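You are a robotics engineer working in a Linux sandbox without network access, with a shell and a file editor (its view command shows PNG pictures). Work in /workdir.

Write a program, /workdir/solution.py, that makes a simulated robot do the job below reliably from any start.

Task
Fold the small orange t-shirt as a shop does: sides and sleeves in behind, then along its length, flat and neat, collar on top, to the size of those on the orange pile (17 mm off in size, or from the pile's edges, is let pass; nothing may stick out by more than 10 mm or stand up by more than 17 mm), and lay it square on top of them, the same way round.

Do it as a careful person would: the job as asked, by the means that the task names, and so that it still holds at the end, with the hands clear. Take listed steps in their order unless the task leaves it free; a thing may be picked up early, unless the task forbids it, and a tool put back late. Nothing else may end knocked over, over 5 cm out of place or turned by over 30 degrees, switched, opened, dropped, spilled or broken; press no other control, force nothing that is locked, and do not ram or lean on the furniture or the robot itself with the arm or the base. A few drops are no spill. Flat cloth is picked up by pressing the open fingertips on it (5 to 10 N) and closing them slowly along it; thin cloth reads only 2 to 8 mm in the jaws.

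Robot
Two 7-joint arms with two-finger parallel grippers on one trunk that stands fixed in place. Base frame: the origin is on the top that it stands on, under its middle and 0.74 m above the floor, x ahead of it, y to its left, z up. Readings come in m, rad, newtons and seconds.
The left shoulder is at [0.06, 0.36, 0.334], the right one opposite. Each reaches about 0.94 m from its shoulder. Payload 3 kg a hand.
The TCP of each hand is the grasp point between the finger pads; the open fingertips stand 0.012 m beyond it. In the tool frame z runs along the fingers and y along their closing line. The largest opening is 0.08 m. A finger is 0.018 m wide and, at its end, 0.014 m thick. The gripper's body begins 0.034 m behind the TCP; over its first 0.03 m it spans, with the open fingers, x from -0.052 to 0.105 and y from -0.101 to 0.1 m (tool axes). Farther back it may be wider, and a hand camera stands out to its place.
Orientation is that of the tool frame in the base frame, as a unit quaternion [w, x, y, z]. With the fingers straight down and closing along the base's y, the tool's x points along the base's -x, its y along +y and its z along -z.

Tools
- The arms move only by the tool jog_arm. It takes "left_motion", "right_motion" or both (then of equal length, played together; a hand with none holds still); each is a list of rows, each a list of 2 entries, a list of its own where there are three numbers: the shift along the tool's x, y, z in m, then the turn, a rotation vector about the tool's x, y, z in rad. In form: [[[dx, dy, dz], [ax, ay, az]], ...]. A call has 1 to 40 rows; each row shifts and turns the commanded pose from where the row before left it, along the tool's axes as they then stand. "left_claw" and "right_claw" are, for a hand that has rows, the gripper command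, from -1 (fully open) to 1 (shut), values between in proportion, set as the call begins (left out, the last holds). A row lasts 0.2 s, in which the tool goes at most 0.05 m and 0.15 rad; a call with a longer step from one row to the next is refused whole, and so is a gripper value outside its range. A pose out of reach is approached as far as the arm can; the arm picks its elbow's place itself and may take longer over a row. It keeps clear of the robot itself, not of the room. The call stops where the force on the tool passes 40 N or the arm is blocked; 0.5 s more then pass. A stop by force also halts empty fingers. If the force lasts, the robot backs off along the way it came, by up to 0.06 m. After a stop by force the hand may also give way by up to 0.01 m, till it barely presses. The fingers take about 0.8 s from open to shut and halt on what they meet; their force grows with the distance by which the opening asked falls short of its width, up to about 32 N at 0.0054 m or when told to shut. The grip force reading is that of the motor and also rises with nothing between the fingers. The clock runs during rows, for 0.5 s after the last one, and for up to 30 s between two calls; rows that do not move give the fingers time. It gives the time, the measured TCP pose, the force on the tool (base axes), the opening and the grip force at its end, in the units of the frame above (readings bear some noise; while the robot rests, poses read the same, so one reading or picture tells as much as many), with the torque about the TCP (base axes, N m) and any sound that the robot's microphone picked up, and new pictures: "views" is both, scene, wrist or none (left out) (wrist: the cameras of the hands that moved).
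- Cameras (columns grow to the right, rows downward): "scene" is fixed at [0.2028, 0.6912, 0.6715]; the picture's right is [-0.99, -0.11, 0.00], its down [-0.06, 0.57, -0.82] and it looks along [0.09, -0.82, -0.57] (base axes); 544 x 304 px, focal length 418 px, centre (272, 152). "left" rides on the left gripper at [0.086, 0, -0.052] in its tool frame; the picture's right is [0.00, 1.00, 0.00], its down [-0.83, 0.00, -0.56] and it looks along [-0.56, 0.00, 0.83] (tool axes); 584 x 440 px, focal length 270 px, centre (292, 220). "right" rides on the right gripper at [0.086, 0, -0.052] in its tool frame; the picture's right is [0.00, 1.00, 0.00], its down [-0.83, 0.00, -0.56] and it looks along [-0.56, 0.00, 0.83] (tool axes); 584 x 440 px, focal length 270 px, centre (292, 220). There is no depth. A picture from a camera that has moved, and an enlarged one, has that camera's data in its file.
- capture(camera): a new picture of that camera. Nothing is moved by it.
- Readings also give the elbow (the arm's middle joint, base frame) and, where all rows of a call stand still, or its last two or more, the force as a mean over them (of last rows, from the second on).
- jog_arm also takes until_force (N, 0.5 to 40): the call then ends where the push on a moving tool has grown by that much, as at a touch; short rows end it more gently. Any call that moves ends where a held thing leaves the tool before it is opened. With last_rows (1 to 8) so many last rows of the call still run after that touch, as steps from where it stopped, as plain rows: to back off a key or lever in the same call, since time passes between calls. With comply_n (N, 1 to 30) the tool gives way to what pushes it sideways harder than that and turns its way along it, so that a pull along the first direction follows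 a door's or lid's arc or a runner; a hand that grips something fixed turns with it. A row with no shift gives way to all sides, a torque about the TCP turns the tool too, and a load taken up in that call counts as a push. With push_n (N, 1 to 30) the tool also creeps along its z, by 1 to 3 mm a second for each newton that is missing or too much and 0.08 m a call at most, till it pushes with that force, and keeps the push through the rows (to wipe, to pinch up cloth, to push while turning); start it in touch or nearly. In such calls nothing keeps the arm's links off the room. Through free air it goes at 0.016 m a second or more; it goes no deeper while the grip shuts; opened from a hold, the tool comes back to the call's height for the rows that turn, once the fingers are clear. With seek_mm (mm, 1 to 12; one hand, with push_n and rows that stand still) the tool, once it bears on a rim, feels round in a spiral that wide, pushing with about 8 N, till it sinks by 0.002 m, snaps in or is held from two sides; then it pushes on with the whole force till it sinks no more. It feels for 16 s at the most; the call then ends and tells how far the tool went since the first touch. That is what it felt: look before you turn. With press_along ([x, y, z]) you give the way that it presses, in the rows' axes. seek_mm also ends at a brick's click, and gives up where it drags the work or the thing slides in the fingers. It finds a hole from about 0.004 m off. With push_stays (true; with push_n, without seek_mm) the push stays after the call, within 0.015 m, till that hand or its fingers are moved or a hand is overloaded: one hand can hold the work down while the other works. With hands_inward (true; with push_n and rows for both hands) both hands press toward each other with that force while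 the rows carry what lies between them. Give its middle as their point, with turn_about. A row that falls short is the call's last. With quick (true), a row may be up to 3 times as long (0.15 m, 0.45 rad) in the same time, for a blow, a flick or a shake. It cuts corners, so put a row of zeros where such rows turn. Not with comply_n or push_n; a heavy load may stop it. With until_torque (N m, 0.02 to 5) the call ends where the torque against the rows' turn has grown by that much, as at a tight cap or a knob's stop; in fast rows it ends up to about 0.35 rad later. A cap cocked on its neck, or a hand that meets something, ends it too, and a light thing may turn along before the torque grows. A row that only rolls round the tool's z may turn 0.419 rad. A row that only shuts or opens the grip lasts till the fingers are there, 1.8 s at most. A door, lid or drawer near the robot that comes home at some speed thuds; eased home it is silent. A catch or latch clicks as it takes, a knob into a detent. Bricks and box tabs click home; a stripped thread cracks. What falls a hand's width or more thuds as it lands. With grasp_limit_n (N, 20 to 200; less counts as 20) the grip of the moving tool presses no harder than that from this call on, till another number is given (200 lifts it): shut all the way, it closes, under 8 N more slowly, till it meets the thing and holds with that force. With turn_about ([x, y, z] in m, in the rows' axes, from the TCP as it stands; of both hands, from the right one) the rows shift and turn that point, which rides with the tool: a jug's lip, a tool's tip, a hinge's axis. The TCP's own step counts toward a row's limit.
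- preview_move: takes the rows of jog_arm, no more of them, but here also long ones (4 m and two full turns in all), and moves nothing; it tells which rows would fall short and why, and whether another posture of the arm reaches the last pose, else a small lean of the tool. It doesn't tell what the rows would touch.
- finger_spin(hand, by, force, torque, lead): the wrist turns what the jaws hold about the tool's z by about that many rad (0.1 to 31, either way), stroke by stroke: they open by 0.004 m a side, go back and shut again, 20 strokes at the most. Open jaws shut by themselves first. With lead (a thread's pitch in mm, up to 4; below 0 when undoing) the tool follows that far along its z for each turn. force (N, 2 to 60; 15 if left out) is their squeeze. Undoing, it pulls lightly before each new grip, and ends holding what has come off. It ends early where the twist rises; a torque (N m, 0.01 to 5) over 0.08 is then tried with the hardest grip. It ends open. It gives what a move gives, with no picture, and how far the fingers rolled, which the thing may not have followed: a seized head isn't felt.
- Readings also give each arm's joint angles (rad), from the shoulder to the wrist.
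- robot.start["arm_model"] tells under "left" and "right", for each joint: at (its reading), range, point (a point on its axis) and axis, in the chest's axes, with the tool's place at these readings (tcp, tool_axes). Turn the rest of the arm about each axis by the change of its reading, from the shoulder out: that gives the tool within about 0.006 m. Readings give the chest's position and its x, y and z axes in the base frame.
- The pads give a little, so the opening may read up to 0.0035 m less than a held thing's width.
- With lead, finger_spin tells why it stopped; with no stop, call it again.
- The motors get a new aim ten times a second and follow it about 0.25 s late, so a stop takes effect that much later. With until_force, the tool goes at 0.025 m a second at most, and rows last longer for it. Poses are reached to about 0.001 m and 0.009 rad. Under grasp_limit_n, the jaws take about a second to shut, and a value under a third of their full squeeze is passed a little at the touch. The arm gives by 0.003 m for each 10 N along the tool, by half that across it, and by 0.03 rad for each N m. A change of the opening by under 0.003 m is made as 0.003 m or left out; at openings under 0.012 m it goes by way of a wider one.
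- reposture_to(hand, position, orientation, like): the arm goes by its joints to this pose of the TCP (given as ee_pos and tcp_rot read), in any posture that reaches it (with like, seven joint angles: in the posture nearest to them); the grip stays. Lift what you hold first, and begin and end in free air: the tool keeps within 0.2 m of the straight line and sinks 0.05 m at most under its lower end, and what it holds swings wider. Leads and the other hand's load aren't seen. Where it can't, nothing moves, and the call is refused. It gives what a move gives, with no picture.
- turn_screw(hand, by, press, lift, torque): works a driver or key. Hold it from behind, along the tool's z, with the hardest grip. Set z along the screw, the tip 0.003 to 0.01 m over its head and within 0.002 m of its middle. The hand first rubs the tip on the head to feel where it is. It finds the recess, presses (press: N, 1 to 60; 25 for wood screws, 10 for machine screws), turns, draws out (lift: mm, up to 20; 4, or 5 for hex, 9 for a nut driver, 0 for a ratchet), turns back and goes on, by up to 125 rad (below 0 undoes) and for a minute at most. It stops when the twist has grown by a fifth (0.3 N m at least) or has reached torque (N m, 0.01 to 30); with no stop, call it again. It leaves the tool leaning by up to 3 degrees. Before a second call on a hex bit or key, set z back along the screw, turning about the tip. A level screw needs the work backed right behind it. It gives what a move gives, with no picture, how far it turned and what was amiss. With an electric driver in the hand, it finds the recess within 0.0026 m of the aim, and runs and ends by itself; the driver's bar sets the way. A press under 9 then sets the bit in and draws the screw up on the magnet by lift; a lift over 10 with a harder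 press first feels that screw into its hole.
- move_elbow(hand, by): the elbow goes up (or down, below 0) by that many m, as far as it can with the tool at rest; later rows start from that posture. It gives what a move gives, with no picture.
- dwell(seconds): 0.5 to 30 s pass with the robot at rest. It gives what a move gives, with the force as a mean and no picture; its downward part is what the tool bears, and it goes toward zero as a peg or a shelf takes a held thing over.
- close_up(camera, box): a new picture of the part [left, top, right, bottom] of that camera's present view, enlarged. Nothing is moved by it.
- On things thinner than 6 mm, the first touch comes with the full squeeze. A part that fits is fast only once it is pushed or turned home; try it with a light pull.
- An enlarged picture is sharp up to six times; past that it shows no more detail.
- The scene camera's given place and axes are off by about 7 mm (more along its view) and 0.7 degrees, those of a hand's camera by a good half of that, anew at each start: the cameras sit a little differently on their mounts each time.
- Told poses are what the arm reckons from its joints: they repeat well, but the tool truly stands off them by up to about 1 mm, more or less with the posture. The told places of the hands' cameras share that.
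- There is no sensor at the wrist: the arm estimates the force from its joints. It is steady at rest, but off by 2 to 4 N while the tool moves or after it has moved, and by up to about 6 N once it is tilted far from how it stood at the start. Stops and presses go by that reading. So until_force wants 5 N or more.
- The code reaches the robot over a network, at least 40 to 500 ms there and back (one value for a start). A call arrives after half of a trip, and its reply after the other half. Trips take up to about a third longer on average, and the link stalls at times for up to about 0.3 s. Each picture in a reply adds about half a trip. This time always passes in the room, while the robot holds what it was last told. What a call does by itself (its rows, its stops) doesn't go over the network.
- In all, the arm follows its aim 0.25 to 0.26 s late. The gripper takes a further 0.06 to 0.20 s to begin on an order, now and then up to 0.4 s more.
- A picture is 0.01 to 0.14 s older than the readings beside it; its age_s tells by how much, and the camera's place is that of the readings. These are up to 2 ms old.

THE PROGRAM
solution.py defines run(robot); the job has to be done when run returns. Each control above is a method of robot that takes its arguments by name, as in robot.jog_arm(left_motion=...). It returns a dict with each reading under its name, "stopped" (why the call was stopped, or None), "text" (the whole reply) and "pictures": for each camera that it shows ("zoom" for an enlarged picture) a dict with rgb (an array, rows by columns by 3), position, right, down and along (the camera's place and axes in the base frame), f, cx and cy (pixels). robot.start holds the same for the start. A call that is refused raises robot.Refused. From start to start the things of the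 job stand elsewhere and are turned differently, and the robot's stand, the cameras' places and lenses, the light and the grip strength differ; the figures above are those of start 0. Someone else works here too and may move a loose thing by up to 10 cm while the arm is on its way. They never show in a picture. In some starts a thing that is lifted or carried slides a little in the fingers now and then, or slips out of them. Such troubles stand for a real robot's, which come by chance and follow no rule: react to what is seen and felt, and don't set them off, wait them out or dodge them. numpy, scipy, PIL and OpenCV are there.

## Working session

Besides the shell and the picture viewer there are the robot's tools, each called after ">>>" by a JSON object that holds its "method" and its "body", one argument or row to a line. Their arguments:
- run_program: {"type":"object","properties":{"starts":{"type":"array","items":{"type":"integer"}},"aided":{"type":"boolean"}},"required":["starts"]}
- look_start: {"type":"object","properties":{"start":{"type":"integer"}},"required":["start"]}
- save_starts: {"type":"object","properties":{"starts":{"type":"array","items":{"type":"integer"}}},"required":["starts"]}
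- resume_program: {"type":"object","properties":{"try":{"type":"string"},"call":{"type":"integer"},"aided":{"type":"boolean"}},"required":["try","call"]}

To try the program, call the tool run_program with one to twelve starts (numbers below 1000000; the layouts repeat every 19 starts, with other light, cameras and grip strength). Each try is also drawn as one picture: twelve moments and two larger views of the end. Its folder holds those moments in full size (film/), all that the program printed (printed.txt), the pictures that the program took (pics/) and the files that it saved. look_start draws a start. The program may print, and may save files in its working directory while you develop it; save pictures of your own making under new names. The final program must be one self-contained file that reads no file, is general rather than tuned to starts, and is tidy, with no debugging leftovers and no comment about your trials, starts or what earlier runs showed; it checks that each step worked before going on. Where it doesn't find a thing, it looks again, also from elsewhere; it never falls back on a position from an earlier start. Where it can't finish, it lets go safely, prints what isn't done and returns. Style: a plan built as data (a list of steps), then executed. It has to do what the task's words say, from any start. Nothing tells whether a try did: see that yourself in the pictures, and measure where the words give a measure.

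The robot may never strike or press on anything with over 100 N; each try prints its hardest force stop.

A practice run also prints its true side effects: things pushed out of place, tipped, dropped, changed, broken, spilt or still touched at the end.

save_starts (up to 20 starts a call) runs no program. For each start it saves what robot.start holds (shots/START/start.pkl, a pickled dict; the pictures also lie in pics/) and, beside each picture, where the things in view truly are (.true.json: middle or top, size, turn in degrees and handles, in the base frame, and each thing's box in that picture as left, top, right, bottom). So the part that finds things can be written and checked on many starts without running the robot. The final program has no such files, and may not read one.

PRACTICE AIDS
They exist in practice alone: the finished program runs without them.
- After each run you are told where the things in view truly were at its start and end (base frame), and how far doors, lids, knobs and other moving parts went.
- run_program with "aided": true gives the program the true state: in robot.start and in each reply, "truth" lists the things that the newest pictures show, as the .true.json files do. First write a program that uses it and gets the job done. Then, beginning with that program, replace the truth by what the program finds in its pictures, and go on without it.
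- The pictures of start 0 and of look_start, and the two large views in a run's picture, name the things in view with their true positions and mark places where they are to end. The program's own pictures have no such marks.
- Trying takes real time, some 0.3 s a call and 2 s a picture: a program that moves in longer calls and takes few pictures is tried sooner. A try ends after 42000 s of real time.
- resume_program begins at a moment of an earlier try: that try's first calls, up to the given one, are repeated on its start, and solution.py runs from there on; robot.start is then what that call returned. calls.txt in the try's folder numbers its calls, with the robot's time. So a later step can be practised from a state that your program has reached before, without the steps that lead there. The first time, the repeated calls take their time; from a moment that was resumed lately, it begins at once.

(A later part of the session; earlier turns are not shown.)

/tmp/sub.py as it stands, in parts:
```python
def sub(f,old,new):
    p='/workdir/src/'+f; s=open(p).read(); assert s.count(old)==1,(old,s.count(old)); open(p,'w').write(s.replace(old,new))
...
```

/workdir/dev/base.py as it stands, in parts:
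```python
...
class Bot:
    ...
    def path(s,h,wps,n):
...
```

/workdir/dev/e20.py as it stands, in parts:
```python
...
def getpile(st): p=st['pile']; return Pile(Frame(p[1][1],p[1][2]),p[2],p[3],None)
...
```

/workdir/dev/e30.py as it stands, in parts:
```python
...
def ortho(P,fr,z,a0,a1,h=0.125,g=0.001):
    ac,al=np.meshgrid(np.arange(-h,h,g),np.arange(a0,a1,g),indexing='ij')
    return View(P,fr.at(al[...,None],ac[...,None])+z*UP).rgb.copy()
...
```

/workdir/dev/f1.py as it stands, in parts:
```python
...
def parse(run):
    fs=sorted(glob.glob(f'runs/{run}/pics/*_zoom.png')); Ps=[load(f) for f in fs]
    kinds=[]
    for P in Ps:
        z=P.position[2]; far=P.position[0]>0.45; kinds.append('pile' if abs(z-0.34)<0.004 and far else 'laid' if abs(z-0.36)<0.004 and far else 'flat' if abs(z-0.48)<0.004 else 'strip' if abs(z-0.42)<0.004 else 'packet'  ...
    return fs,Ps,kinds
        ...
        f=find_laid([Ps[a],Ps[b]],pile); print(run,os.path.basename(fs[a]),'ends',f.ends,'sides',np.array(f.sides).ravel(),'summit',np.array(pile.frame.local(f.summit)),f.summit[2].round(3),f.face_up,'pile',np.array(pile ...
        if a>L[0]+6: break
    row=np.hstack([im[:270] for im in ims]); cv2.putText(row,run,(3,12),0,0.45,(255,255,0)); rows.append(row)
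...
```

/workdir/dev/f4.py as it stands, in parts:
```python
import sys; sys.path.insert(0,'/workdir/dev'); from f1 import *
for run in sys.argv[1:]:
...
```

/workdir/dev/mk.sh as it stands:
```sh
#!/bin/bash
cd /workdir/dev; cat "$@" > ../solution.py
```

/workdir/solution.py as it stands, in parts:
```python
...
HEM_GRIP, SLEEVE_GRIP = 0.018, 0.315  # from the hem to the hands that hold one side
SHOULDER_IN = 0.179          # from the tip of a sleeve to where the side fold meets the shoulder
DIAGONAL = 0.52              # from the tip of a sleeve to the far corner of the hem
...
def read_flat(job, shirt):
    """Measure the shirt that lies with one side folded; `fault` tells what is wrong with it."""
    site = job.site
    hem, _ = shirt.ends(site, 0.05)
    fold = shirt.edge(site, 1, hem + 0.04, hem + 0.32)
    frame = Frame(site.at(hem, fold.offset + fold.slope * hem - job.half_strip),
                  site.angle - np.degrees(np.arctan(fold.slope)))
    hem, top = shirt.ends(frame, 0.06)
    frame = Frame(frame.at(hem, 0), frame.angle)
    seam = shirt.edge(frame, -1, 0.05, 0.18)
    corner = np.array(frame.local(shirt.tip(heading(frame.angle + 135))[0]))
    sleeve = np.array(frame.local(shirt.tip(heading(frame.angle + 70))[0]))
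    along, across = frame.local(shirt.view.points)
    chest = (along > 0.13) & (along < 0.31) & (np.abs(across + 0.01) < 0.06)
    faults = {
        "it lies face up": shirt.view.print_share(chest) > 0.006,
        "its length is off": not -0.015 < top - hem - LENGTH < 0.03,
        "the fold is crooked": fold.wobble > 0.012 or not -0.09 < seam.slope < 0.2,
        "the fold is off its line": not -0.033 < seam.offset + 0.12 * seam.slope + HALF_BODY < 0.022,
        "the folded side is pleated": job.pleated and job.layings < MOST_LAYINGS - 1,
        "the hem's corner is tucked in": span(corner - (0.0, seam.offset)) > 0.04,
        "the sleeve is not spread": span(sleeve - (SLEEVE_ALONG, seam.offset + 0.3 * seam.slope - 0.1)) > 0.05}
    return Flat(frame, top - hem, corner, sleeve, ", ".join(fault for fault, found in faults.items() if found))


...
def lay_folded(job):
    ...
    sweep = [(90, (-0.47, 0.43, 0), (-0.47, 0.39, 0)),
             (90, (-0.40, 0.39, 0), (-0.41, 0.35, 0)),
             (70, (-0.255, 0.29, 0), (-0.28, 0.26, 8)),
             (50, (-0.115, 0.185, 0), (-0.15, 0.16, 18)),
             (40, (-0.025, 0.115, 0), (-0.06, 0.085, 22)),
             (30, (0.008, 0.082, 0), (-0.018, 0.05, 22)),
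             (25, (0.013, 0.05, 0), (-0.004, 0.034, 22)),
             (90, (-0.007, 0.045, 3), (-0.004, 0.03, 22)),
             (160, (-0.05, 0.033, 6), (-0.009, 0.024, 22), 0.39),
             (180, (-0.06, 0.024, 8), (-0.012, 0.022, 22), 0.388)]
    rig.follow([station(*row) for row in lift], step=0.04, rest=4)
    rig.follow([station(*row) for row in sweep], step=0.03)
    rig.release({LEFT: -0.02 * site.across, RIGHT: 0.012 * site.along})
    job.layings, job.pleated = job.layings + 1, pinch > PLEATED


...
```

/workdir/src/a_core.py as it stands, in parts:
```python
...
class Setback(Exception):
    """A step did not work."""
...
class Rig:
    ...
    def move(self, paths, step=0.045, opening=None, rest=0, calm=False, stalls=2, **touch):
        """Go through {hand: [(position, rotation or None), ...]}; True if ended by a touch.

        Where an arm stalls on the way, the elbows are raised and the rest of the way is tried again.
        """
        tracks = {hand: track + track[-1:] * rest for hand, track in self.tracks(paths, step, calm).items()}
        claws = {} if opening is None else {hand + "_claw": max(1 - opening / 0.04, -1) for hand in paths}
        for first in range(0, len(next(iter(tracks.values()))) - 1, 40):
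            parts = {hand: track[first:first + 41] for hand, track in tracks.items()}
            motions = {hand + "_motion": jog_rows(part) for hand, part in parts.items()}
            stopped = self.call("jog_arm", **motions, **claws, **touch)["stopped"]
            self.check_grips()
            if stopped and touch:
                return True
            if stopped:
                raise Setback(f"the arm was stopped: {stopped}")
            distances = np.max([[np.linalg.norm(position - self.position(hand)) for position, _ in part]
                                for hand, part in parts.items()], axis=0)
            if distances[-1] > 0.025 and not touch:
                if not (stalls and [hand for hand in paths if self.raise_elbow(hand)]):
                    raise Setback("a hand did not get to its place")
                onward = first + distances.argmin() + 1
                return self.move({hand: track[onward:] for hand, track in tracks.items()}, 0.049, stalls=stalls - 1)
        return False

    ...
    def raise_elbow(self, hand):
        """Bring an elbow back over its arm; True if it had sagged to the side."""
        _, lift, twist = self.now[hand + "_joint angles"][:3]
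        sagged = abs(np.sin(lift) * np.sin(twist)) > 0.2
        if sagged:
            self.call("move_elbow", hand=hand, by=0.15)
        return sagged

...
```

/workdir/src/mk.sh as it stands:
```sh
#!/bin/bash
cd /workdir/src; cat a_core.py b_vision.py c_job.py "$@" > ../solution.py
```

```bash
cd /workdir && python3 - <<'E'
exec(open('/tmp/sub.py').read())
a='a_core.py'
sub(a,"""            if stopped:
                raise Setback(f"the arm was stopped: {stopped}")
            distances""","""            if stopped and not (stalls and "near the other arm" in stopped):
                raise Setback(f"the arm was stopped: {stopped}")
            distances""")
sub(a,"""                if not (stalls and [hand for hand in paths if self.raise_elbow(hand)]):
""","""                if not (stalls and ([hand for hand in paths if self.raise_elbow(hand)] or stopped)):
""")
sub(a,"Where an arm stalls on the way, the elbows are raised and the rest of the way is tried again.","Where an arm stalls or halts near the other, the elbows are raised and the rest of the way is tried again.")
sub(c,"SHOULDER_IN = 0.179 ","SHOULDER_IN = 0.175 ")
sub(c,"not -0.09 < seam.slope < 0.2","not -0.1 < seam.slope < 0.16")
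sub(c,"(160, (-0.05, 0.033, 6)","(160, (-0.055, 0.033, 6)")
sub(c,"(180, (-0.06, 0.024, 8)","(180, (-0.066, 0.024, 8)")
E
src/mk.sh z_hook.py; timeout 300 python3 dev/mock.py 1 2>&1 | tail -3; rm -f *.pkl poses.txt states.txt; src/mk.sh && python3 -c "import solution"; awk 'length>120' solution.py; diff /tmp/final_2.py solution.py; cp solution.py /tmp/final_3.py
```

```text
    ('lay_on_pile', 'arms') (-0.001, 138, [0.19, -0.14, 0.05], [1.12, 0.32, 0.02, 2.57, -0.23, 0.28, 0.57])
    ('pat_flat', 'arms') (0.015, 144, [0.5, -0.24, 0.13], [0.74, 0.68, 0.15, 1.69, -0.16, 0.59, 0.09])
      1 PRINT Not done: the shirt does not lie square on the pile.
236c236
<         Where an arm stalls on the way, the elbows are raised and the rest of the way is tried again.
---
>         Where an arm stalls or halts near the other, the elbows are raised and the rest of the way is tried again.
247c247
<             if stopped:
---
>             if stopped and not (stalls and "near the other arm" in stopped):
252c252
<                 if not (stalls and [hand for hand in paths if self.raise_elbow(hand)]):
---
>                 if not (stalls and ([hand for hand in paths if self.raise_elbow(hand)] or stopped)):
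689c689
< SHOULDER_IN = 0.179          # from the tip of a sleeve to where the side fold meets the shoulder
---
> SHOULDER_IN = 0.175          # from the tip of a sleeve to where the side fold meets the shoulder
702a703
> COME_OPEN = 0.0135           # an overhang on the pile that is more than a bulge
706c707
< MOST_TIDYINGS = 3            # of the shirt on the pile
---
> MOST_TIDYINGS = 6            # of the shirt on the pile
732a734
>         self.track = None            # the pile's angle there, which all pushes keep to
906a909,910
>     job.track = start.angle if job.track is None else job.track
>     start = start.turned(np.clip(wrap(job.track - start.angle), -4, 4))
1071c1075
<         "the fold is crooked": fold.wobble > 0.012 or not -0.09 < seam.slope < 0.2,
---
>         "the fold is crooked": fold.wobble > 0.012 or not -0.1 < seam.slope < 0.16,
1104c1108
<     Where the collar has turned in, the shirt is taken by the sleeve instead and laid flat once more.
---
>     Where the collar or the sleeve has turned under, the shirt is taken by the sleeve's tip and laid flat once more.
1107c1111
<     frame, length, _, sleeve_tip, fault = job.flat
---
>     frame, length, hem_corner, sleeve_tip, fault = job.flat
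1110c1114
<     if length < LENGTH - 0.027:
---
>     if length < LENGTH - 0.027 or hem_corner[1] - sleeve_tip[1] < 0.055:
1140,1141c1144,1145
<              (160, (-0.05, 0.033, 6), (-0.009, 0.024, 22), 0.39),
<              (180, (-0.06, 0.024, 8), (-0.012, 0.022, 22), 0.388)]
---
>              (160, (-0.055, 0.033, 6), (-0.009, 0.024, 22), 0.39),
>              (180, (-0.066, 0.024, 8), (-0.012, 0.022, 22), 0.388)]
1330,1332c1334,1340
<     job.neat = laid.face_up and square and hump < 0.01
<     bulges = [(side, along) for side, (along, overhang) in zip((-1, 1), laid.sides) if overhang > 0.007]
<     if laid.face_up and job.tidyings < MOST_TIDYINGS and (bulges or hump > 0):
---
>     may_refold = job.rig.now["time_s"] < PATIENCE - REFOLDING
>     spoilt = not laid.face_up or may_refold and overhangs[1].max() > COME_OPEN
>     job.neat = square and hump < 0.0065 and not spoilt
>     bulges = [(side, along) for side, (along, overhang) in zip((-1, 1), laid.sides)
>               if overhang > 0.007 + 0.0008 * job.tidyings]
>     stands_up = hump > 0.0008 * job.tidyings
>     if (bulges or stands_up) and job.tidyings < MOST_TIDYINGS and not spoilt:
1336c1344
<         if hump > 0:
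---
>         if stands_up:
1339c1347,1348
<     if not job.neat and job.rig.now["time_s"] < PATIENCE - REFOLDING:
---
>     if may_refold and not job.neat:
>         print("The shirt does not lie neatly on the pile and is folded anew.")
```

>>> {"method": "run_program", "body": {
  "starts": [155,156,157,158,159,160,161,162,163,164,166,170]
}}

```text
start 155: the program ran to its end; ended at 398 s after 189 calls; force stops 0; side effects: none; picture: runs/066_start155/film.png
truly, at the start (base frame, m): small orange t-shirt middle [0.41, 0.063, 0.022], its own corners (two of the hem, then the upper outer ends) [[0.465, 0.068, 0.003], [0.404, 0.059, 0.002], [0.401, 0.133, 0.001], [0.411, -0.06, 0.002]], the middle of its top edge [0.355, 0.046, 0.002], 21% lying open; folded orange t-shirt middle [0.593, 0.224, 0.037], turned 37.0 degrees; folded orange t-shirt middle [0.588, 0.234, 0.016], turned 35.0 degrees; shirt board middle [0.586, 0.225, 0.003], turned 36.0 degrees
truly, at the end (base frame, m): small orange t-shirt middle [0.607, 0.22, 0.059], its own corners (two of the hem, then the upper outer ends) [[0.477, 0.273, 0.059], [0.552, 0.326, 0.054], [0.56, 0.199, 0.055], [0.653, 0.243, 0.061]], the middle of its top edge [0.547, 0.308, 0.063], 28% lying open; folded orange t-shirt middle [0.595, 0.226, 0.037], turned 40.0 degrees
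The shirt lies folded on the pile.

start 156: the program ran to its end; ended at 359 s after 171 calls; force stops 0; side effects: none; picture: runs/066_start156/film.png
truly, at the start (base frame, m): small orange t-shirt middle [0.325, 0.08, 0.022], its own corners (two of the hem, then the upper outer ends) [[0.373, 0.051, 0.003], [0.318, 0.08, 0.002], [0.358, 0.142, 0.001], [0.254, -0.021, 0.002]], the middle of its top edge [0.27, 0.098, 0.002], 22% lying open; folded orange t-shirt middle [0.551, 0.309, 0.037], turned 69.0 degrees; folded orange t-shirt middle [0.542, 0.309, 0.016], turned 67.0 degrees; shirt board middle [0.545, 0.306, 0.003], turned 68.0 degrees
truly, at the end (base frame, m): small orange t-shirt middle [0.567, 0.297, 0.06], its own corners (two of the hem, then the upper outer ends) [[0.461, 0.312, 0.049], [0.464, 0.364, 0.056], [0.535, 0.259, 0.057], [0.573, 0.321, 0.067]], the middle of its top edge [0.46, 0.319, 0.061], 27% lying open; folded orange t-shirt middle [0.554, 0.303, 0.037], turned 75.0 degrees; folded orange t-shirt middle [0.546, 0.304, 0.016], turned 72.0 degrees; shirt board middle [0.547, 0.3, 0.003], turned 74.0 degrees
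The shirt lies folded on the pile.

start 157: the program ran to its end; ended at 365 s after 173 calls; force stops 0; side effects: none; picture: runs/066_start157/film.png
truly, at the start (base frame, m): small orange t-shirt middle [0.418, 0.038, 0.022], its own corners (two of the hem, then the upper outer ends) [[0.462, 0.005, 0.003], [0.41, 0.039, 0.002], [0.456, 0.097, 0.001], [0.338, -0.055, 0.002]], the middle of its top edge [0.365, 0.062, 0.002], 22% lying open; folded orange t-shirt middle [0.731, 0.303, 0.037], turned 66.0 degrees; folded orange t-shirt middle [0.719, 0.302, 0.016], turned 63.0 degrees; shirt board middle [0.724, 0.301, 0.003], turned 64.0 degrees
truly, at the end (base frame, m): small orange t-shirt middle [0.745, 0.298, 0.06], its own corners (two of the hem, then the upper outer ends) [[0.621, 0.309, 0.054], [0.657, 0.365, 0.053], [0.706, 0.244, 0.057], [0.756, 0.334, 0.066]], the middle of its top edge [0.644, 0.338, 0.063], 26% lying open
The shirt lies folded on the pile.

start 158: the program ran to its end; ended at 435 s after 208 calls; force stops 1, the hardest at 40 N; side effects: none; picture: runs/066_start158/film.png
truly, at the start (base frame, m): small orange t-shirt middle [0.281, 0.017, 0.022], its own corners (two of the hem, then the upper outer ends) [[0.336, 0.005, 0.003], [0.274, 0.015, 0.002], [0.292, 0.086, 0.001], [0.247, -0.101, 0.002]], the middle of its top edge [0.223, 0.017, 0.002], 22% lying open; folded orange t-shirt middle [0.564, 0.268, 0.037], turned 59.0 degrees; folded orange t-shirt middle [0.548, 0.267, 0.016], turned 56.0 degrees; shirt board middle [0.557, 0.267, 0.003], turned 57.0 degrees
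truly, at the end (base frame, m): small orange t-shirt middle [0.582, 0.262, 0.059], its own corners (two of the hem, then the upper outer ends) [[0.452, 0.288, 0.052], [0.511, 0.379, 0.06], [0.542, 0.264, 0.059], [0.601, 0.294, 0.064]], the middle of its top edge [0.483, 0.293, 0.058], 29% lying open; folded orange t-shirt middle [0.565, 0.269, 0.037], turned 60.0 degrees; folded orange t-shirt middle [0.55, 0.267, 0.016], turned 58.0 degrees; shirt board middle [0.558, 0.267, 0.003], turned 59.0 degrees
The shirt lies folded on the pile.

start 159: the program ran to its end; ended at 447 s after 191 calls; force stops 0; side effects: none; picture: runs/066_start159/film.png
truly, at the start (base frame, m): small orange t-shirt middle [0.294, 0.146, 0.022], its own corners (two of the hem, then the upper outer ends) [[0.35, 0.141, 0.003], [0.288, 0.143, 0.002], [0.298, 0.216, 0.001], [0.274, 0.025, 0.002]], the middle of its top edge [0.237, 0.139, 0.002], 22% lying open; folded orange t-shirt middle [0.537, 0.405, 0.037], turned 27.0 degrees; folded orange t-shirt middle [0.529, 0.41, 0.016], turned 24.0 degrees; shirt board middle [0.53, 0.407, 0.003], turned 26.0 degrees
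truly, at the end (base frame, m): small orange t-shirt middle [0.551, 0.398, 0.061], its own corners (two of the hem, then the upper outer ends) [[0.474, 0.458, 0.049], [0.535, 0.499, 0.061], [0.503, 0.416, 0.061], [0.597, 0.432, 0.066]], the middle of its top edge [0.498, 0.504, 0.052], 26% lying open; folded orange t-shirt middle [0.542, 0.413, 0.037], turned 29.0 degrees; folded orange t-shirt middle [0.534, 0.419, 0.016], turned 26.0 degrees; shirt board middle [0.535, 0.415, 0.003], turned 28.0 degrees
The shirt lies folded on the pile.

start 160: the program ran to its end; ended at 1824 s after 806 calls; force stops 0; side effects: none; picture: runs/066_start160/film.png
truly, at the start (base frame, m): small orange t-shirt middle [0.315, 0.054, 0.022], its own corners (two of the hem, then the upper outer ends) [[0.368, 0.036, 0.003], [0.308, 0.053, 0.002], [0.334, 0.122, 0.001], [0.269, -0.06, 0.002]], the middle of its top edge [0.258, 0.06, 0.002], 22% lying open; folded orange t-shirt middle [0.496, 0.227, 0.037], turned 55.0 degrees; folded orange t-shirt middle [0.48, 0.226, 0.016], turned 53.0 degrees; shirt board middle [0.489, 0.226, 0.003], turned 54.0 degrees
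truly, at the end (base frame, m): small orange t-shirt middle [0.515, 0.226, 0.06], its own corners (two of the hem, then the upper outer ends) [[0.423, 0.269, 0.052], [0.455, 0.325, 0.057], [0.477, 0.23, 0.056], [0.546, 0.257, 0.063]], the middle of its top edge [0.42, 0.281, 0.06], 27% lying open; folded orange t-shirt middle [0.5, 0.234, 0.037], turned 57.0 degrees; folded orange t-shirt middle [0.484, 0.233, 0.016], turned 55.0 degrees; shirt board middle [0.493, 0.233, 0.003], turned 56.0 degrees
Could not take the folded shirt by its fold: the folded shirt measures 0.223 by 0.207 m.
Could not take the other sleeve: the left hand does not hold the hem's corner.
Could not take the other sleeve: the left hand does not hold the hem's corner.
Could not take the other sleeve: the left hand does not hold the hem's corner.
Could not take the other sleeve: the left hand does not hold the hem's corner.
Could not take the other sleeve: the left hand does not hold the hem's corner.
Could not take the other sleeve: the left hand does not hold the hem's corner.
Could not take the other sleeve: the left hand does not hold the hem's corner.
The shirt lies folded on the pile.

start 161: the program ran to its end; ended at 407 s after 189 calls; force stops 0; side effects: none; picture: runs/066_start161/film.png
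truly, at the start (base frame, m): small orange t-shirt middle [0.322, 0.066, 0.022], its own corners (two of the hem, then the upper outer ends) [[0.364, 0.03, 0.003], [0.315, 0.067, 0.002], [0.364, 0.122, 0.001], [0.236, -0.023, 0.002]], the middle of its top edge [0.27, 0.093, 0.002], 22% lying open; folded orange t-shirt middle [0.589, 0.31, 0.037], turned 74.0 degrees; folded orange t-shirt middle [0.582, 0.311, 0.016], turned 71.0 degrees; shirt board middle [0.583, 0.307, 0.003], turned 73.0 degrees
truly, at the end (base frame, m): small orange t-shirt middle [0.607, 0.315, 0.06], its own corners (two of the hem, then the upper outer ends) [[0.504, 0.274, 0.055], [0.517, 0.38, 0.053], [0.573, 0.277, 0.056], [0.604, 0.363, 0.061]], the middle of its top edge [0.489, 0.345, 0.049], 28% lying open; folded orange t-shirt middle [0.591, 0.316, 0.037], turned 76.0 degrees; folded orange t-shirt middle [0.584, 0.316, 0.016], turned 74.0 degrees; shirt board middle [0.585, 0.313, 0.003], turned 75.0 degrees
The shirt lies folded on the pile.

start 162: the program ran to its end; ended at 2047 s after 896 calls; force stops 0; side effects: none; picture: runs/066_start162/film.png
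truly, at the start (base frame, m): small orange t-shirt middle [0.467, 0.026, 0.022], its own corners (two of the hem, then the upper outer ends) [[0.522, 0.019, 0.003], [0.461, 0.023, 0.002], [0.472, 0.096, 0.001], [0.443, -0.095, 0.002]], the middle of its top edge [0.41, 0.021, 0.002], 22% lying open; folded orange t-shirt middle [0.593, 0.248, 0.037], turned 38.0 degrees; folded orange t-shirt middle [0.589, 0.258, 0.016], turned 35.0 degrees; shirt board middle [0.586, 0.249, 0.003], turned 36.0 degrees
truly, at the end (base frame, m): small orange t-shirt middle [0.601, 0.232, 0.062], its own corners (two of the hem, then the upper outer ends) [[0.526, 0.233, 0.054], [0.617, 0.304, 0.049], [0.576, 0.268, 0.055], [0.613, 0.273, 0.071]], the middle of its top edge [0.506, 0.329, 0.048], 28% lying open; folded orange t-shirt middle [0.592, 0.247, 0.037], turned 39.0 degrees; folded orange t-shirt middle [0.587, 0.256, 0.016], turned 37.0 degrees
Could not take it by the hem and the shoulder: its length is off.
Could not take the other sleeve: the left hand does not hold the hem's corner.
Could not take the folded shirt by its fold: the folded shirt measures 0.218 by 0.206 m.
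Could not take the other sleeve: the left hand does not hold the hem's corner.
Could not take the other side: it lies face up, the sleeve is not spread.
Could not take the corner of its hem: the right hand does not hold a sleeve's end.
Not done: the shirt does not lie square on the pile.

start 163: the program ran to its end; ended at 393 s after 202 calls; force stops 0; side effects: none; picture: runs/066_start163/film.png
truly, at the start (base frame, m): small orange t-shirt middle [0.405, 0.122, 0.022], its own corners (two of the hem, then the upper outer ends) [[0.457, 0.103, 0.003], [0.398, 0.12, 0.002], [0.424, 0.189, 0.001], [0.356, 0.009, 0.002]], the middle of its top edge [0.347, 0.129, 0.002], 22% lying open; folded orange t-shirt middle [0.634, 0.386, 0.037], turned 60.0 degrees; folded orange t-shirt middle [0.618, 0.384, 0.016], turned 57.0 degrees; shirt board middle [0.627, 0.384, 0.003], turned 59.0 degrees
truly, at the end (base frame, m): small orange t-shirt middle [0.648, 0.382, 0.06], its own corners (two of the hem, then the upper outer ends) [[0.575, 0.432, 0.056], [0.607, 0.472, 0.056], [0.606, 0.362, 0.057], [0.643, 0.406, 0.066]], the middle of its top edge [0.535, 0.426, 0.049], 29% lying open; folded orange t-shirt middle [0.631, 0.387, 0.037], turned 63.0 degrees; folded orange t-shirt middle [0.617, 0.386, 0.016], turned 61.0 degrees; shirt board middle [0.624, 0.386, 0.003], turned 62.0 degrees
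The shirt lies folded on the pile.

start 164: the program ran to its end; ended at 403 s after 186 calls; force stops 0; side effects: none; picture: runs/066_start164/film.png
truly, at the start (base frame, m): small orange t-shirt middle [0.2, 0.043, 0.022], its own corners (two of the hem, then the upper outer ends) [[0.254, 0.033, 0.003], [0.193, 0.041, 0.002], [0.209, 0.113, 0.001], [0.168, -0.076, 0.002]], the middle of its top edge [0.142, 0.041, 0.002], 22% lying open; folded orange t-shirt middle [0.488, 0.31, 0.037], turned 55.0 degrees; folded orange t-shirt middle [0.471, 0.309, 0.016], turned 52.0 degrees; shirt board middle [0.481, 0.309, 0.003], turned 54.0 degrees
truly, at the end (base frame, m): small orange t-shirt middle [0.498, 0.304, 0.06], its own corners (two of the hem, then the upper outer ends) [[0.388, 0.317, 0.057], [0.423, 0.416, 0.053], [0.451, 0.289, 0.055], [0.516, 0.324, 0.069]], the middle of its top edge [0.406, 0.363, 0.054], 28% lying open; folded orange t-shirt middle [0.49, 0.312, 0.037], turned 57.0 degrees; folded orange t-shirt middle [0.473, 0.311, 0.016], turned 55.0 degrees; shirt board middle [0.483, 0.311, 0.003], turned 56.0 degrees
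The shirt lies folded on the pile.

start 166: the program ran to its end; ended at 396 s after 171 calls; force stops 0; side effects: none; picture: runs/066_start166/film.png
truly, at the start (base frame, m): small orange t-shirt middle [0.248, 0.156, 0.022], its own corners (two of the hem, then the upper outer ends) [[0.298, 0.132, 0.003], [0.241, 0.155, 0.002], [0.275, 0.22, 0.001], [0.187, 0.049, 0.002]], the middle of its top edge [0.192, 0.169, 0.002], 22% lying open; folded orange t-shirt middle [0.51, 0.29, 0.037], turned 60.0 degrees; folded orange t-shirt middle [0.494, 0.288, 0.016], turned 58.0 degrees; shirt board middle [0.503, 0.289, 0.003], turned 59.0 degrees
truly, at the end (base frame, m): small orange t-shirt middle [0.519, 0.288, 0.06], its own corners (two of the hem, then the upper outer ends) [[0.422, 0.281, 0.049], [0.448, 0.39, 0.059], [0.491, 0.275, 0.059], [0.532, 0.318, 0.065]], the middle of its top edge [0.416, 0.348, 0.053], 27% lying open; folded orange t-shirt middle [0.511, 0.291, 0.037], turned 62.0 degrees; folded orange t-shirt middle [0.496, 0.29, 0.016], turned 59.0 degrees; shirt board middle [0.504, 0.29, 0.003], turned 60.0 degrees
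The shirt lies folded on the pile.

start 170: the program ran to its end; ended at 419 s after 215 calls; force stops 0; side effects: none; picture: runs/066_start170/film.png
truly, at the start (base frame, m): small orange t-shirt middle [0.213, -0.051, 0.022], its own corners (two of the hem, then the upper outer ends) [[0.262, -0.078, 0.003], [0.206, -0.051, 0.002], [0.243, 0.012, 0.001], [0.147, -0.155, 0.002]], the middle of its top edge [0.157, -0.035, 0.002], 22% lying open; folded orange t-shirt middle [0.422, 0.192, 0.037], turned 57.0 degrees; folded orange t-shirt middle [0.406, 0.19, 0.016], turned 54.0 degrees; shirt board middle [0.415, 0.191, 0.003], turned 56.0 degrees
truly, at the end (base frame, m): small orange t-shirt middle [0.437, 0.184, 0.06], its own corners (two of the hem, then the upper outer ends) [[0.315, 0.224, 0.063], [0.36, 0.285, 0.059], [0.415, 0.151, 0.057], [0.444, 0.216, 0.066]], the middle of its top edge [0.337, 0.229, 0.061], 28% lying open; folded orange t-shirt middle [0.424, 0.194, 0.037], turned 60.0 degrees; folded orange t-shirt middle [0.408, 0.192, 0.016], turned 57.0 degrees; shirt board middle [0.417, 0.192, 0.003], turned 58.0 degrees
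The shirt lies folded on the pile.
```

```bash
cd /workdir; sed -i 's/if a>L\[0\]+6: break/pass/' dev/f1.py; python3 dev/f1.py runs/066_start15[5-9] runs/066_start160; cp /tmp/v.png /tmp/v1.png; python3 dev/f1.py runs/066_start16[1-6] runs/066_start170; python3 -c "
import cv2
for f in ('/tmp/v1.png','/tmp/v.png'): cv2.imwrite(f,cv2.resize(cv2.imread(f),None,fx=0.8,fy=0.8,interpolation=cv2.INTER_AREA))"
```

```text
066_start155 205_zoom.png ends [-0.001  0.002] sides [ 0.057 -0.     0.042  0.01 ] summit [-0.084  0.002] 0.078 True pile [0.224 0.187]
066_start155 215_zoom.png ends [-0.001  0.002] sides [0.073 0.001 0.037 0.009] summit [-0.076  0.004] 0.076 True pile [0.224 0.187]
066_start155 225_zoom.png ends [-0.002  0.002] sides [0.075 0.001 0.037 0.008] summit [-0.082  0.012] 0.079 True pile [0.224 0.187]
066_start156 204_zoom.png ends [-0.002 -0.001] sides [ 0.016  0.007  0.019 -0.002] summit [-0.04   0.028] 0.078 True pile [0.226 0.186]
066_start157 197_zoom.png ends [-0.009  0.005] sides [-0.002 -0.001  0.05   0.001] summit [-0.076  0.008] 0.079 True pile [0.225 0.186]
066_start158 246_zoom.png ends [ 0.004 -0.001] sides [-0.005  0.006  0.043  0.007] summit [-0.064  0.034] 0.078 True pile [0.225 0.186]
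066_start159 205_zoom.png ends [ 0.006 -0.003] sides [0.061 0.001 0.054 0.003] summit [-0.042  0.04 ] 0.084 True pile [0.225 0.187]
066_start159 214_zoom.png ends [ 0.006 -0.003] sides [ 0.061 -0.     0.056  0.004] summit [0.036 0.006] 0.082 True pile [0.225 0.187]
066_start160 841_zoom.png ends [ 0.004 -0.008] sides [-0.066  0.002 -0.017  0.005] summit [0.03 0.01] 0.084 True pile [0.225 0.186]
066_start160 851_zoom.png ends [ 0.004 -0.008] sides [-0.067  0.002 -0.012  0.005] summit [-0.044  0.022] 0.081 True pile [0.225 0.186]
066_start160 860_zoom.png ends [ 0.004 -0.008] sides [-0.067  0.002 -0.014  0.006] summit [0.036 0.04 ] 0.082 True pile [0.225 0.186]
066_start161 204_zoom.png ends [0.009 0.003] sides [0.042 0.002 0.027 0.005] summit [-0.054  0.02 ] 0.083 True pile [0.225 0.186]
066_start161 213_zoom.png ends [0.009 0.004] sides [0.043 0.003 0.027 0.005] summit [-0.022  0.014] 0.079 True pile [0.225 0.186]
066_start162 924_zoom.png ends [0.01  0.012] sides [ 0.051  0.002  0.038 -0.003] summit [-0.028  0.034] 0.089 True pile [0.225 0.187]
066_start162 933_zoom.png ends [0.01  0.012] sides [ 0.05   0.002  0.034 -0.002] summit [0.028 0.042] 0.088 True pile [0.225 0.187]
066_start162 942_zoom.png ends [0.01  0.013] sides [ 0.051  0.002  0.035 -0.001] summit [-0.074  0.036] 0.085 True pile [0.225 0.187]
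066_start162 951_zoom.png ends [0.011 0.012] sides [ 0.051  0.002  0.035 -0.001] summit [-0.04   0.034] 0.083 True pile [0.225 0.187]
066_start162 960_zoom.png ends [0.01  0.012] sides [ 0.051  0.002  0.033 -0.001] summit [-0.002  0.034] 0.084 True pile [0.225 0.187]
066_start163 200_zoom.png ends [0.006 0.002] sides [ 0.028  0.008 -0.058  0.001] summit [-0.014  0.04 ] 0.085 True pile [0.226 0.186]
066_start163 218_zoom.png ends [0.006 0.001] sides [ 0.026  0.007 -0.049  0.001] summit [0.004 0.034] 0.085 True pile [0.226 0.186]
066_start163 227_zoom.png ends [ 0.006 -0.003] sides [ 0.026  0.007 -0.062  0.002] summit [-0.026  0.038] 0.082 True pile [0.226 0.186]
066_start164 211_zoom.png ends [0.002 0.003] sides [ 0.02   0.006 -0.002  0.003] summit [-0.032  0.03 ] 0.082 True pile [0.226 0.186]
066_start164 221_zoom.png ends [0.002 0.002] sides [ 0.02   0.007 -0.     0.004] summit [-0.044  0.028] 0.079 True pile [0.226 0.186]
066_start166 204_zoom.png ends [0.002 0.008] sides [ 0.048  0.002 -0.005  0.004] summit [-0.072  0.04 ] 0.08 True pile [0.226 0.186]
066_start170 212_zoom.png ends [-0.001 -0.001] sides [-0.003  0.007 -0.076  0.004] summit [ 0.008 -0.022] 0.082 True pile [0.226 0.187]
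066_start170 230_zoom.png ends [-0.001 -0.002] sides [ 0.004  0.008 -0.076  0.003] summit [-0.034  0.044] 0.08 True pile [0.226 0.187]
066_start170 242_zoom.png ends [-0.001 -0.002] sides [-0.012  0.007 -0.078  0.004] summit [-0.03   0.042] 0.079 True pile [0.226 0.187]
```

View /tmp/v1.png

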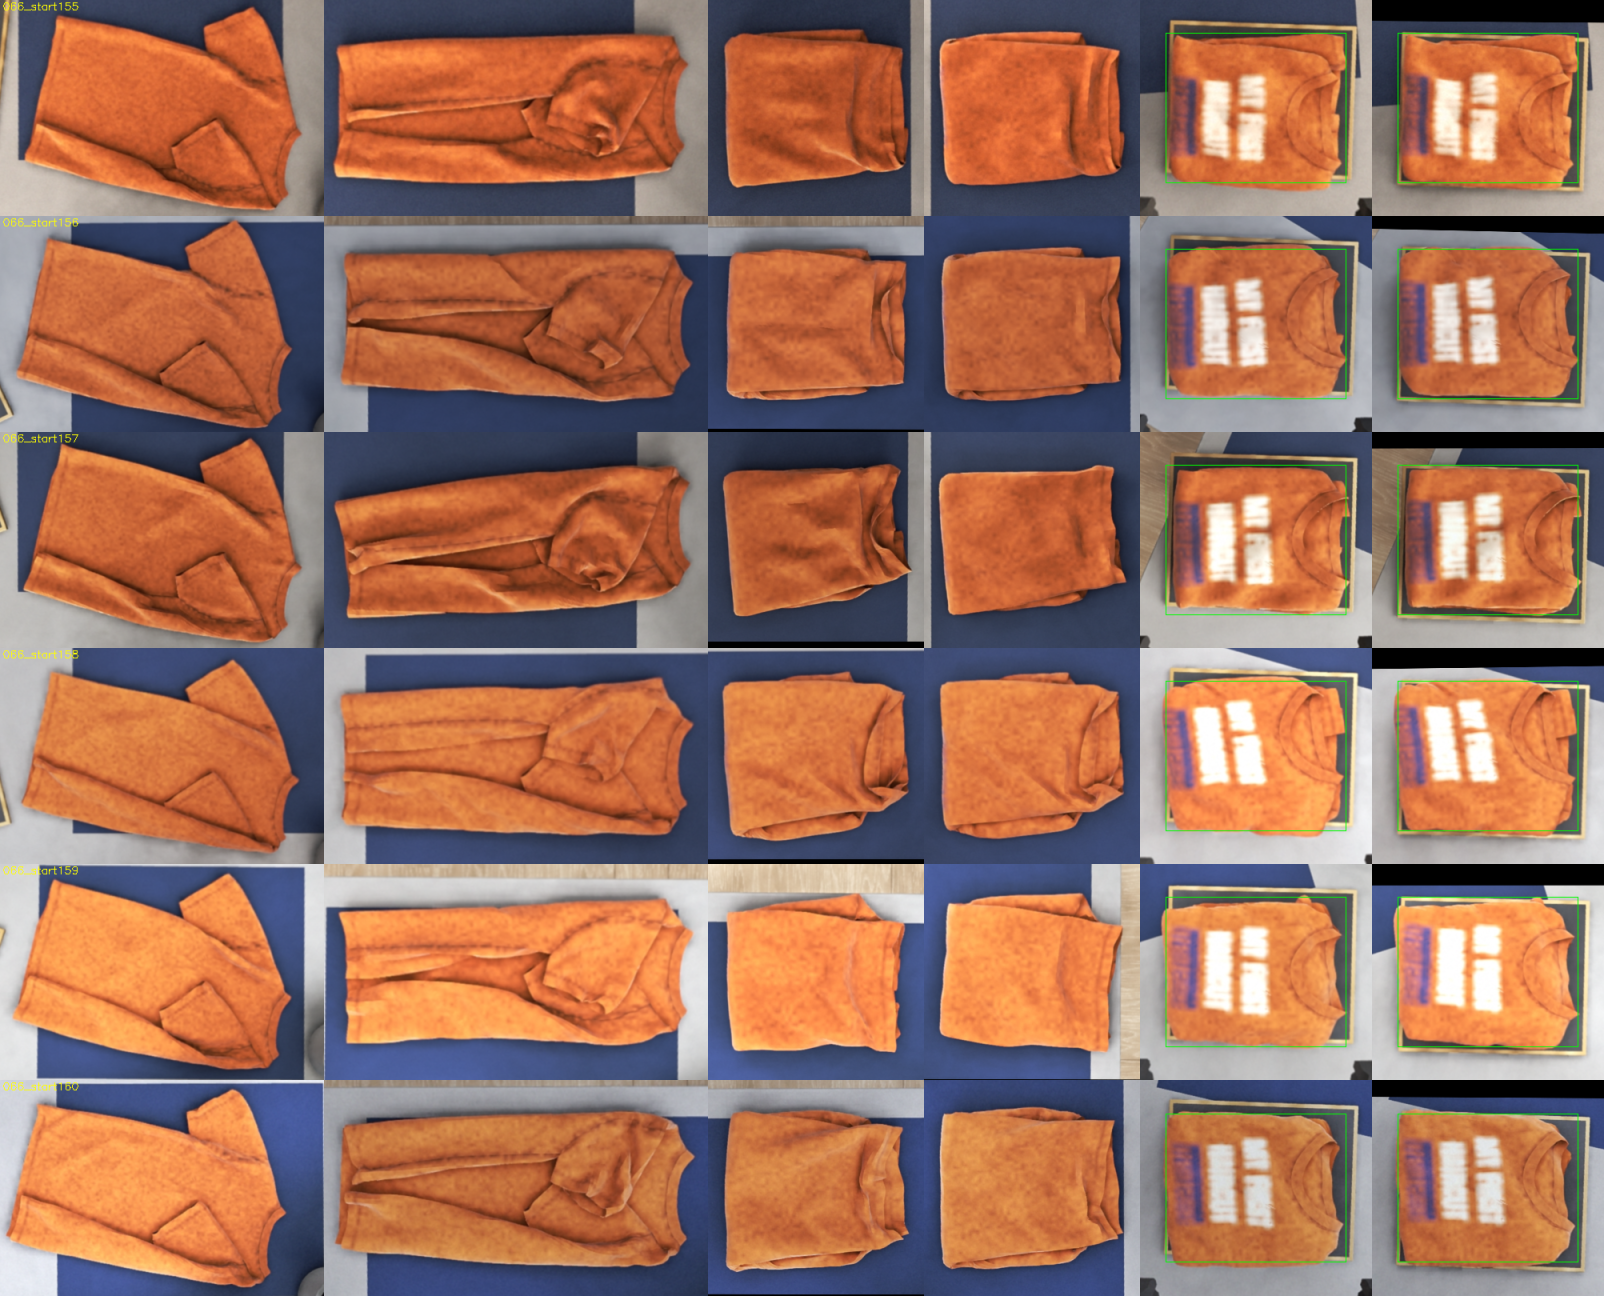

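View /tmp/v.png

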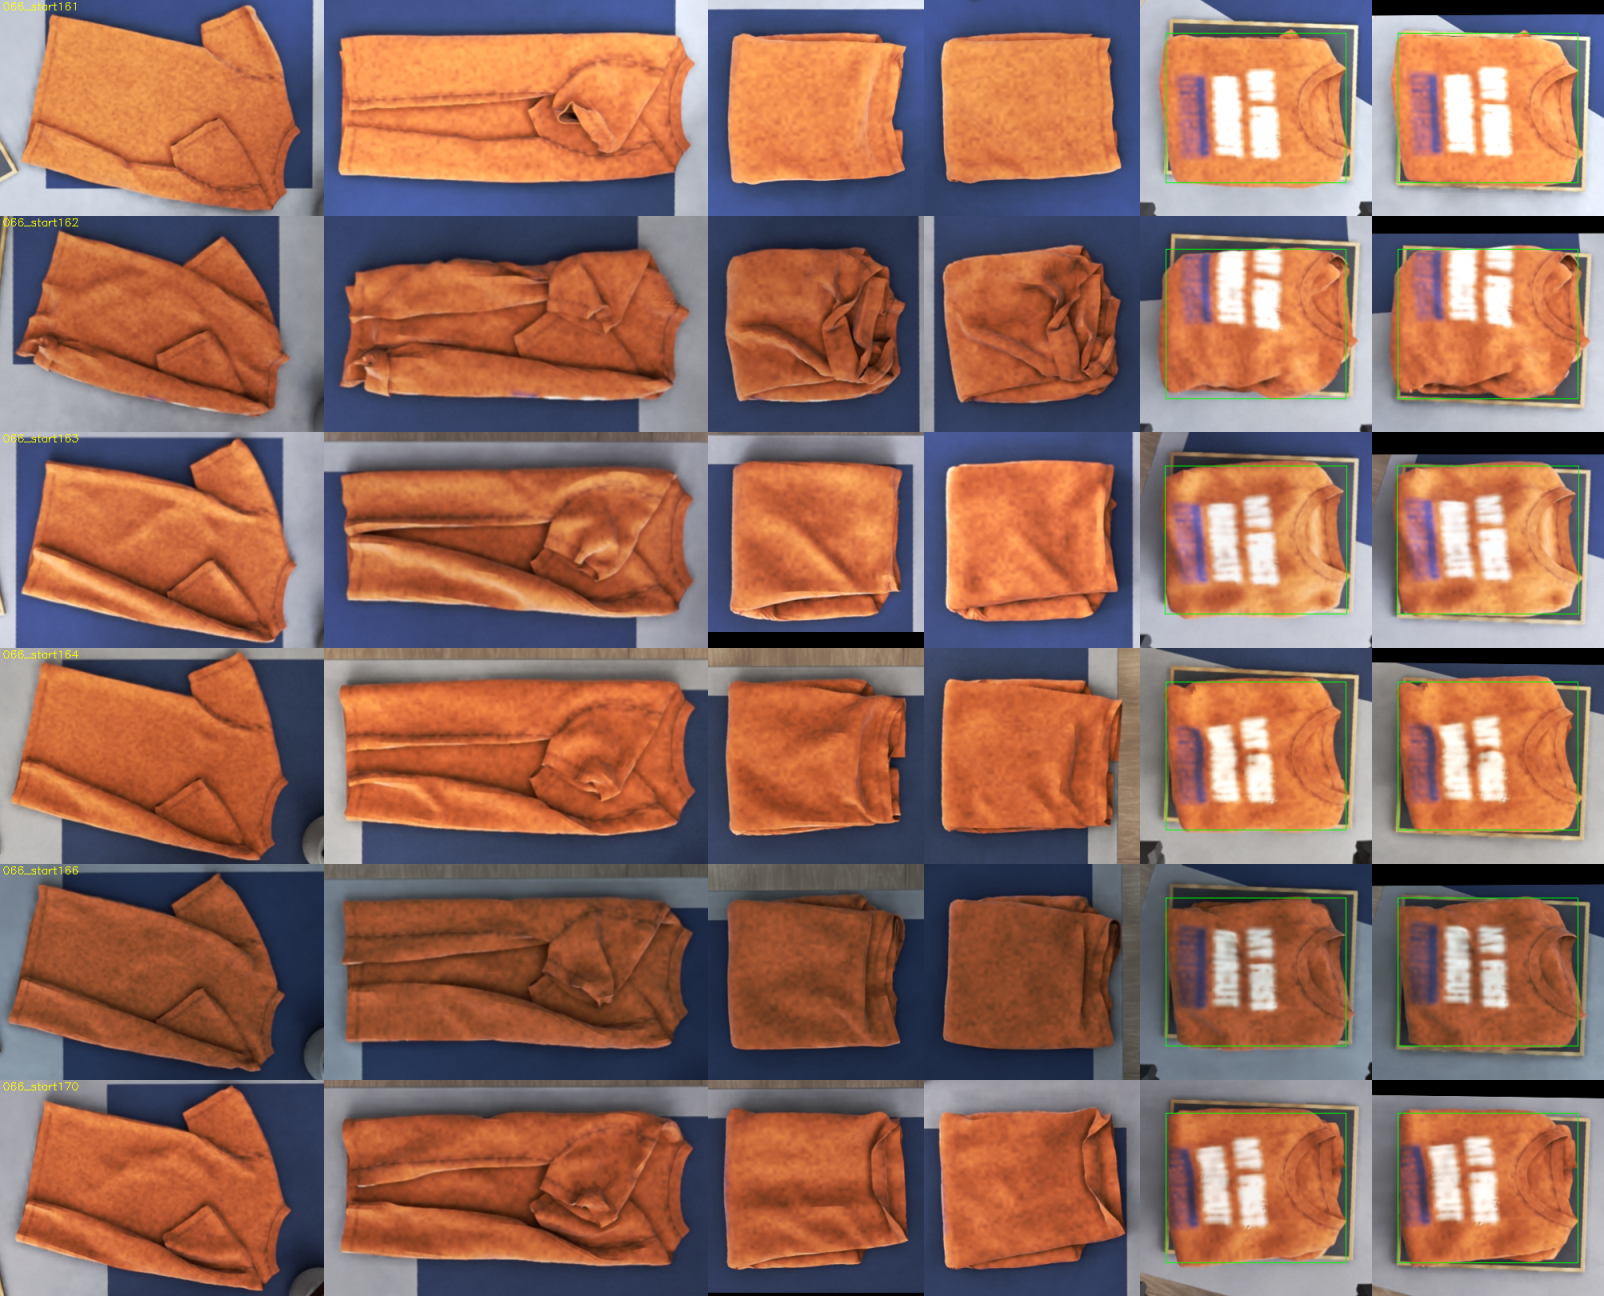

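```bash
cd /workdir && cat > dev/f5.py <<'E'
import sys; sys.path.insert(0,'/workdir/dev'); from f1 import *
ims=[]
for run in sys.argv[1:]:
    run=run.split('/')[-1]; fs,Ps,kinds=parse(run); last=-9
    for i,k in enumerate(kinds):
        if k in('flat','strip','packet') and not (k=='flat' and int(os.path.basename(fs[i])[:3])-last<6):
            last=int(os.path.basename(fs[i])[:3])
            im=cv2.resize(cv2.imread(fs[i]),(250,188),interpolation=cv2.INTER_AREA); cv2.putText(im,run[-3:]+':'+str(last),(2,12),0,0.45,(0,255,255)); ims.append(im)
while len(ims)%8: ims.append(ims[0]*0)
cv2.imwrite('/tmp/v.png',np.vstack([np.hstack(ims[k:k+8]) for k in range(0,len(ims),8)]))
E
python3 dev/f5.py runs/066_start160 runs/066_start162; python3 - <<'E'
import sys; sys.path.insert(0,'/workdir/dev'); from f1 import *
ims=[]
for run in ('066_start155','066_start158','066_start161'):
    fs,Ps,kinds=parse(run); L=[i for i,k in enumerate(kinds) if k=='laid']; pile=getpile(Ps,kinds,L[0])
    im=ortho(Ps[L[-2]],pile.frame,0.058,-0.135,0.135,0.12,0.0005)
    cv2.rectangle(im,(int(270-pile.length*1000),int(240-pile.width*1000)),(int(270+pile.length*1000),int(240+pile.width*1000)),(0,255,0),1); ims.append(im)
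cv2.imwrite('/tmp/v1.png',np.hstack(ims)[...,::-1])
E
```

```text
(no output)
```

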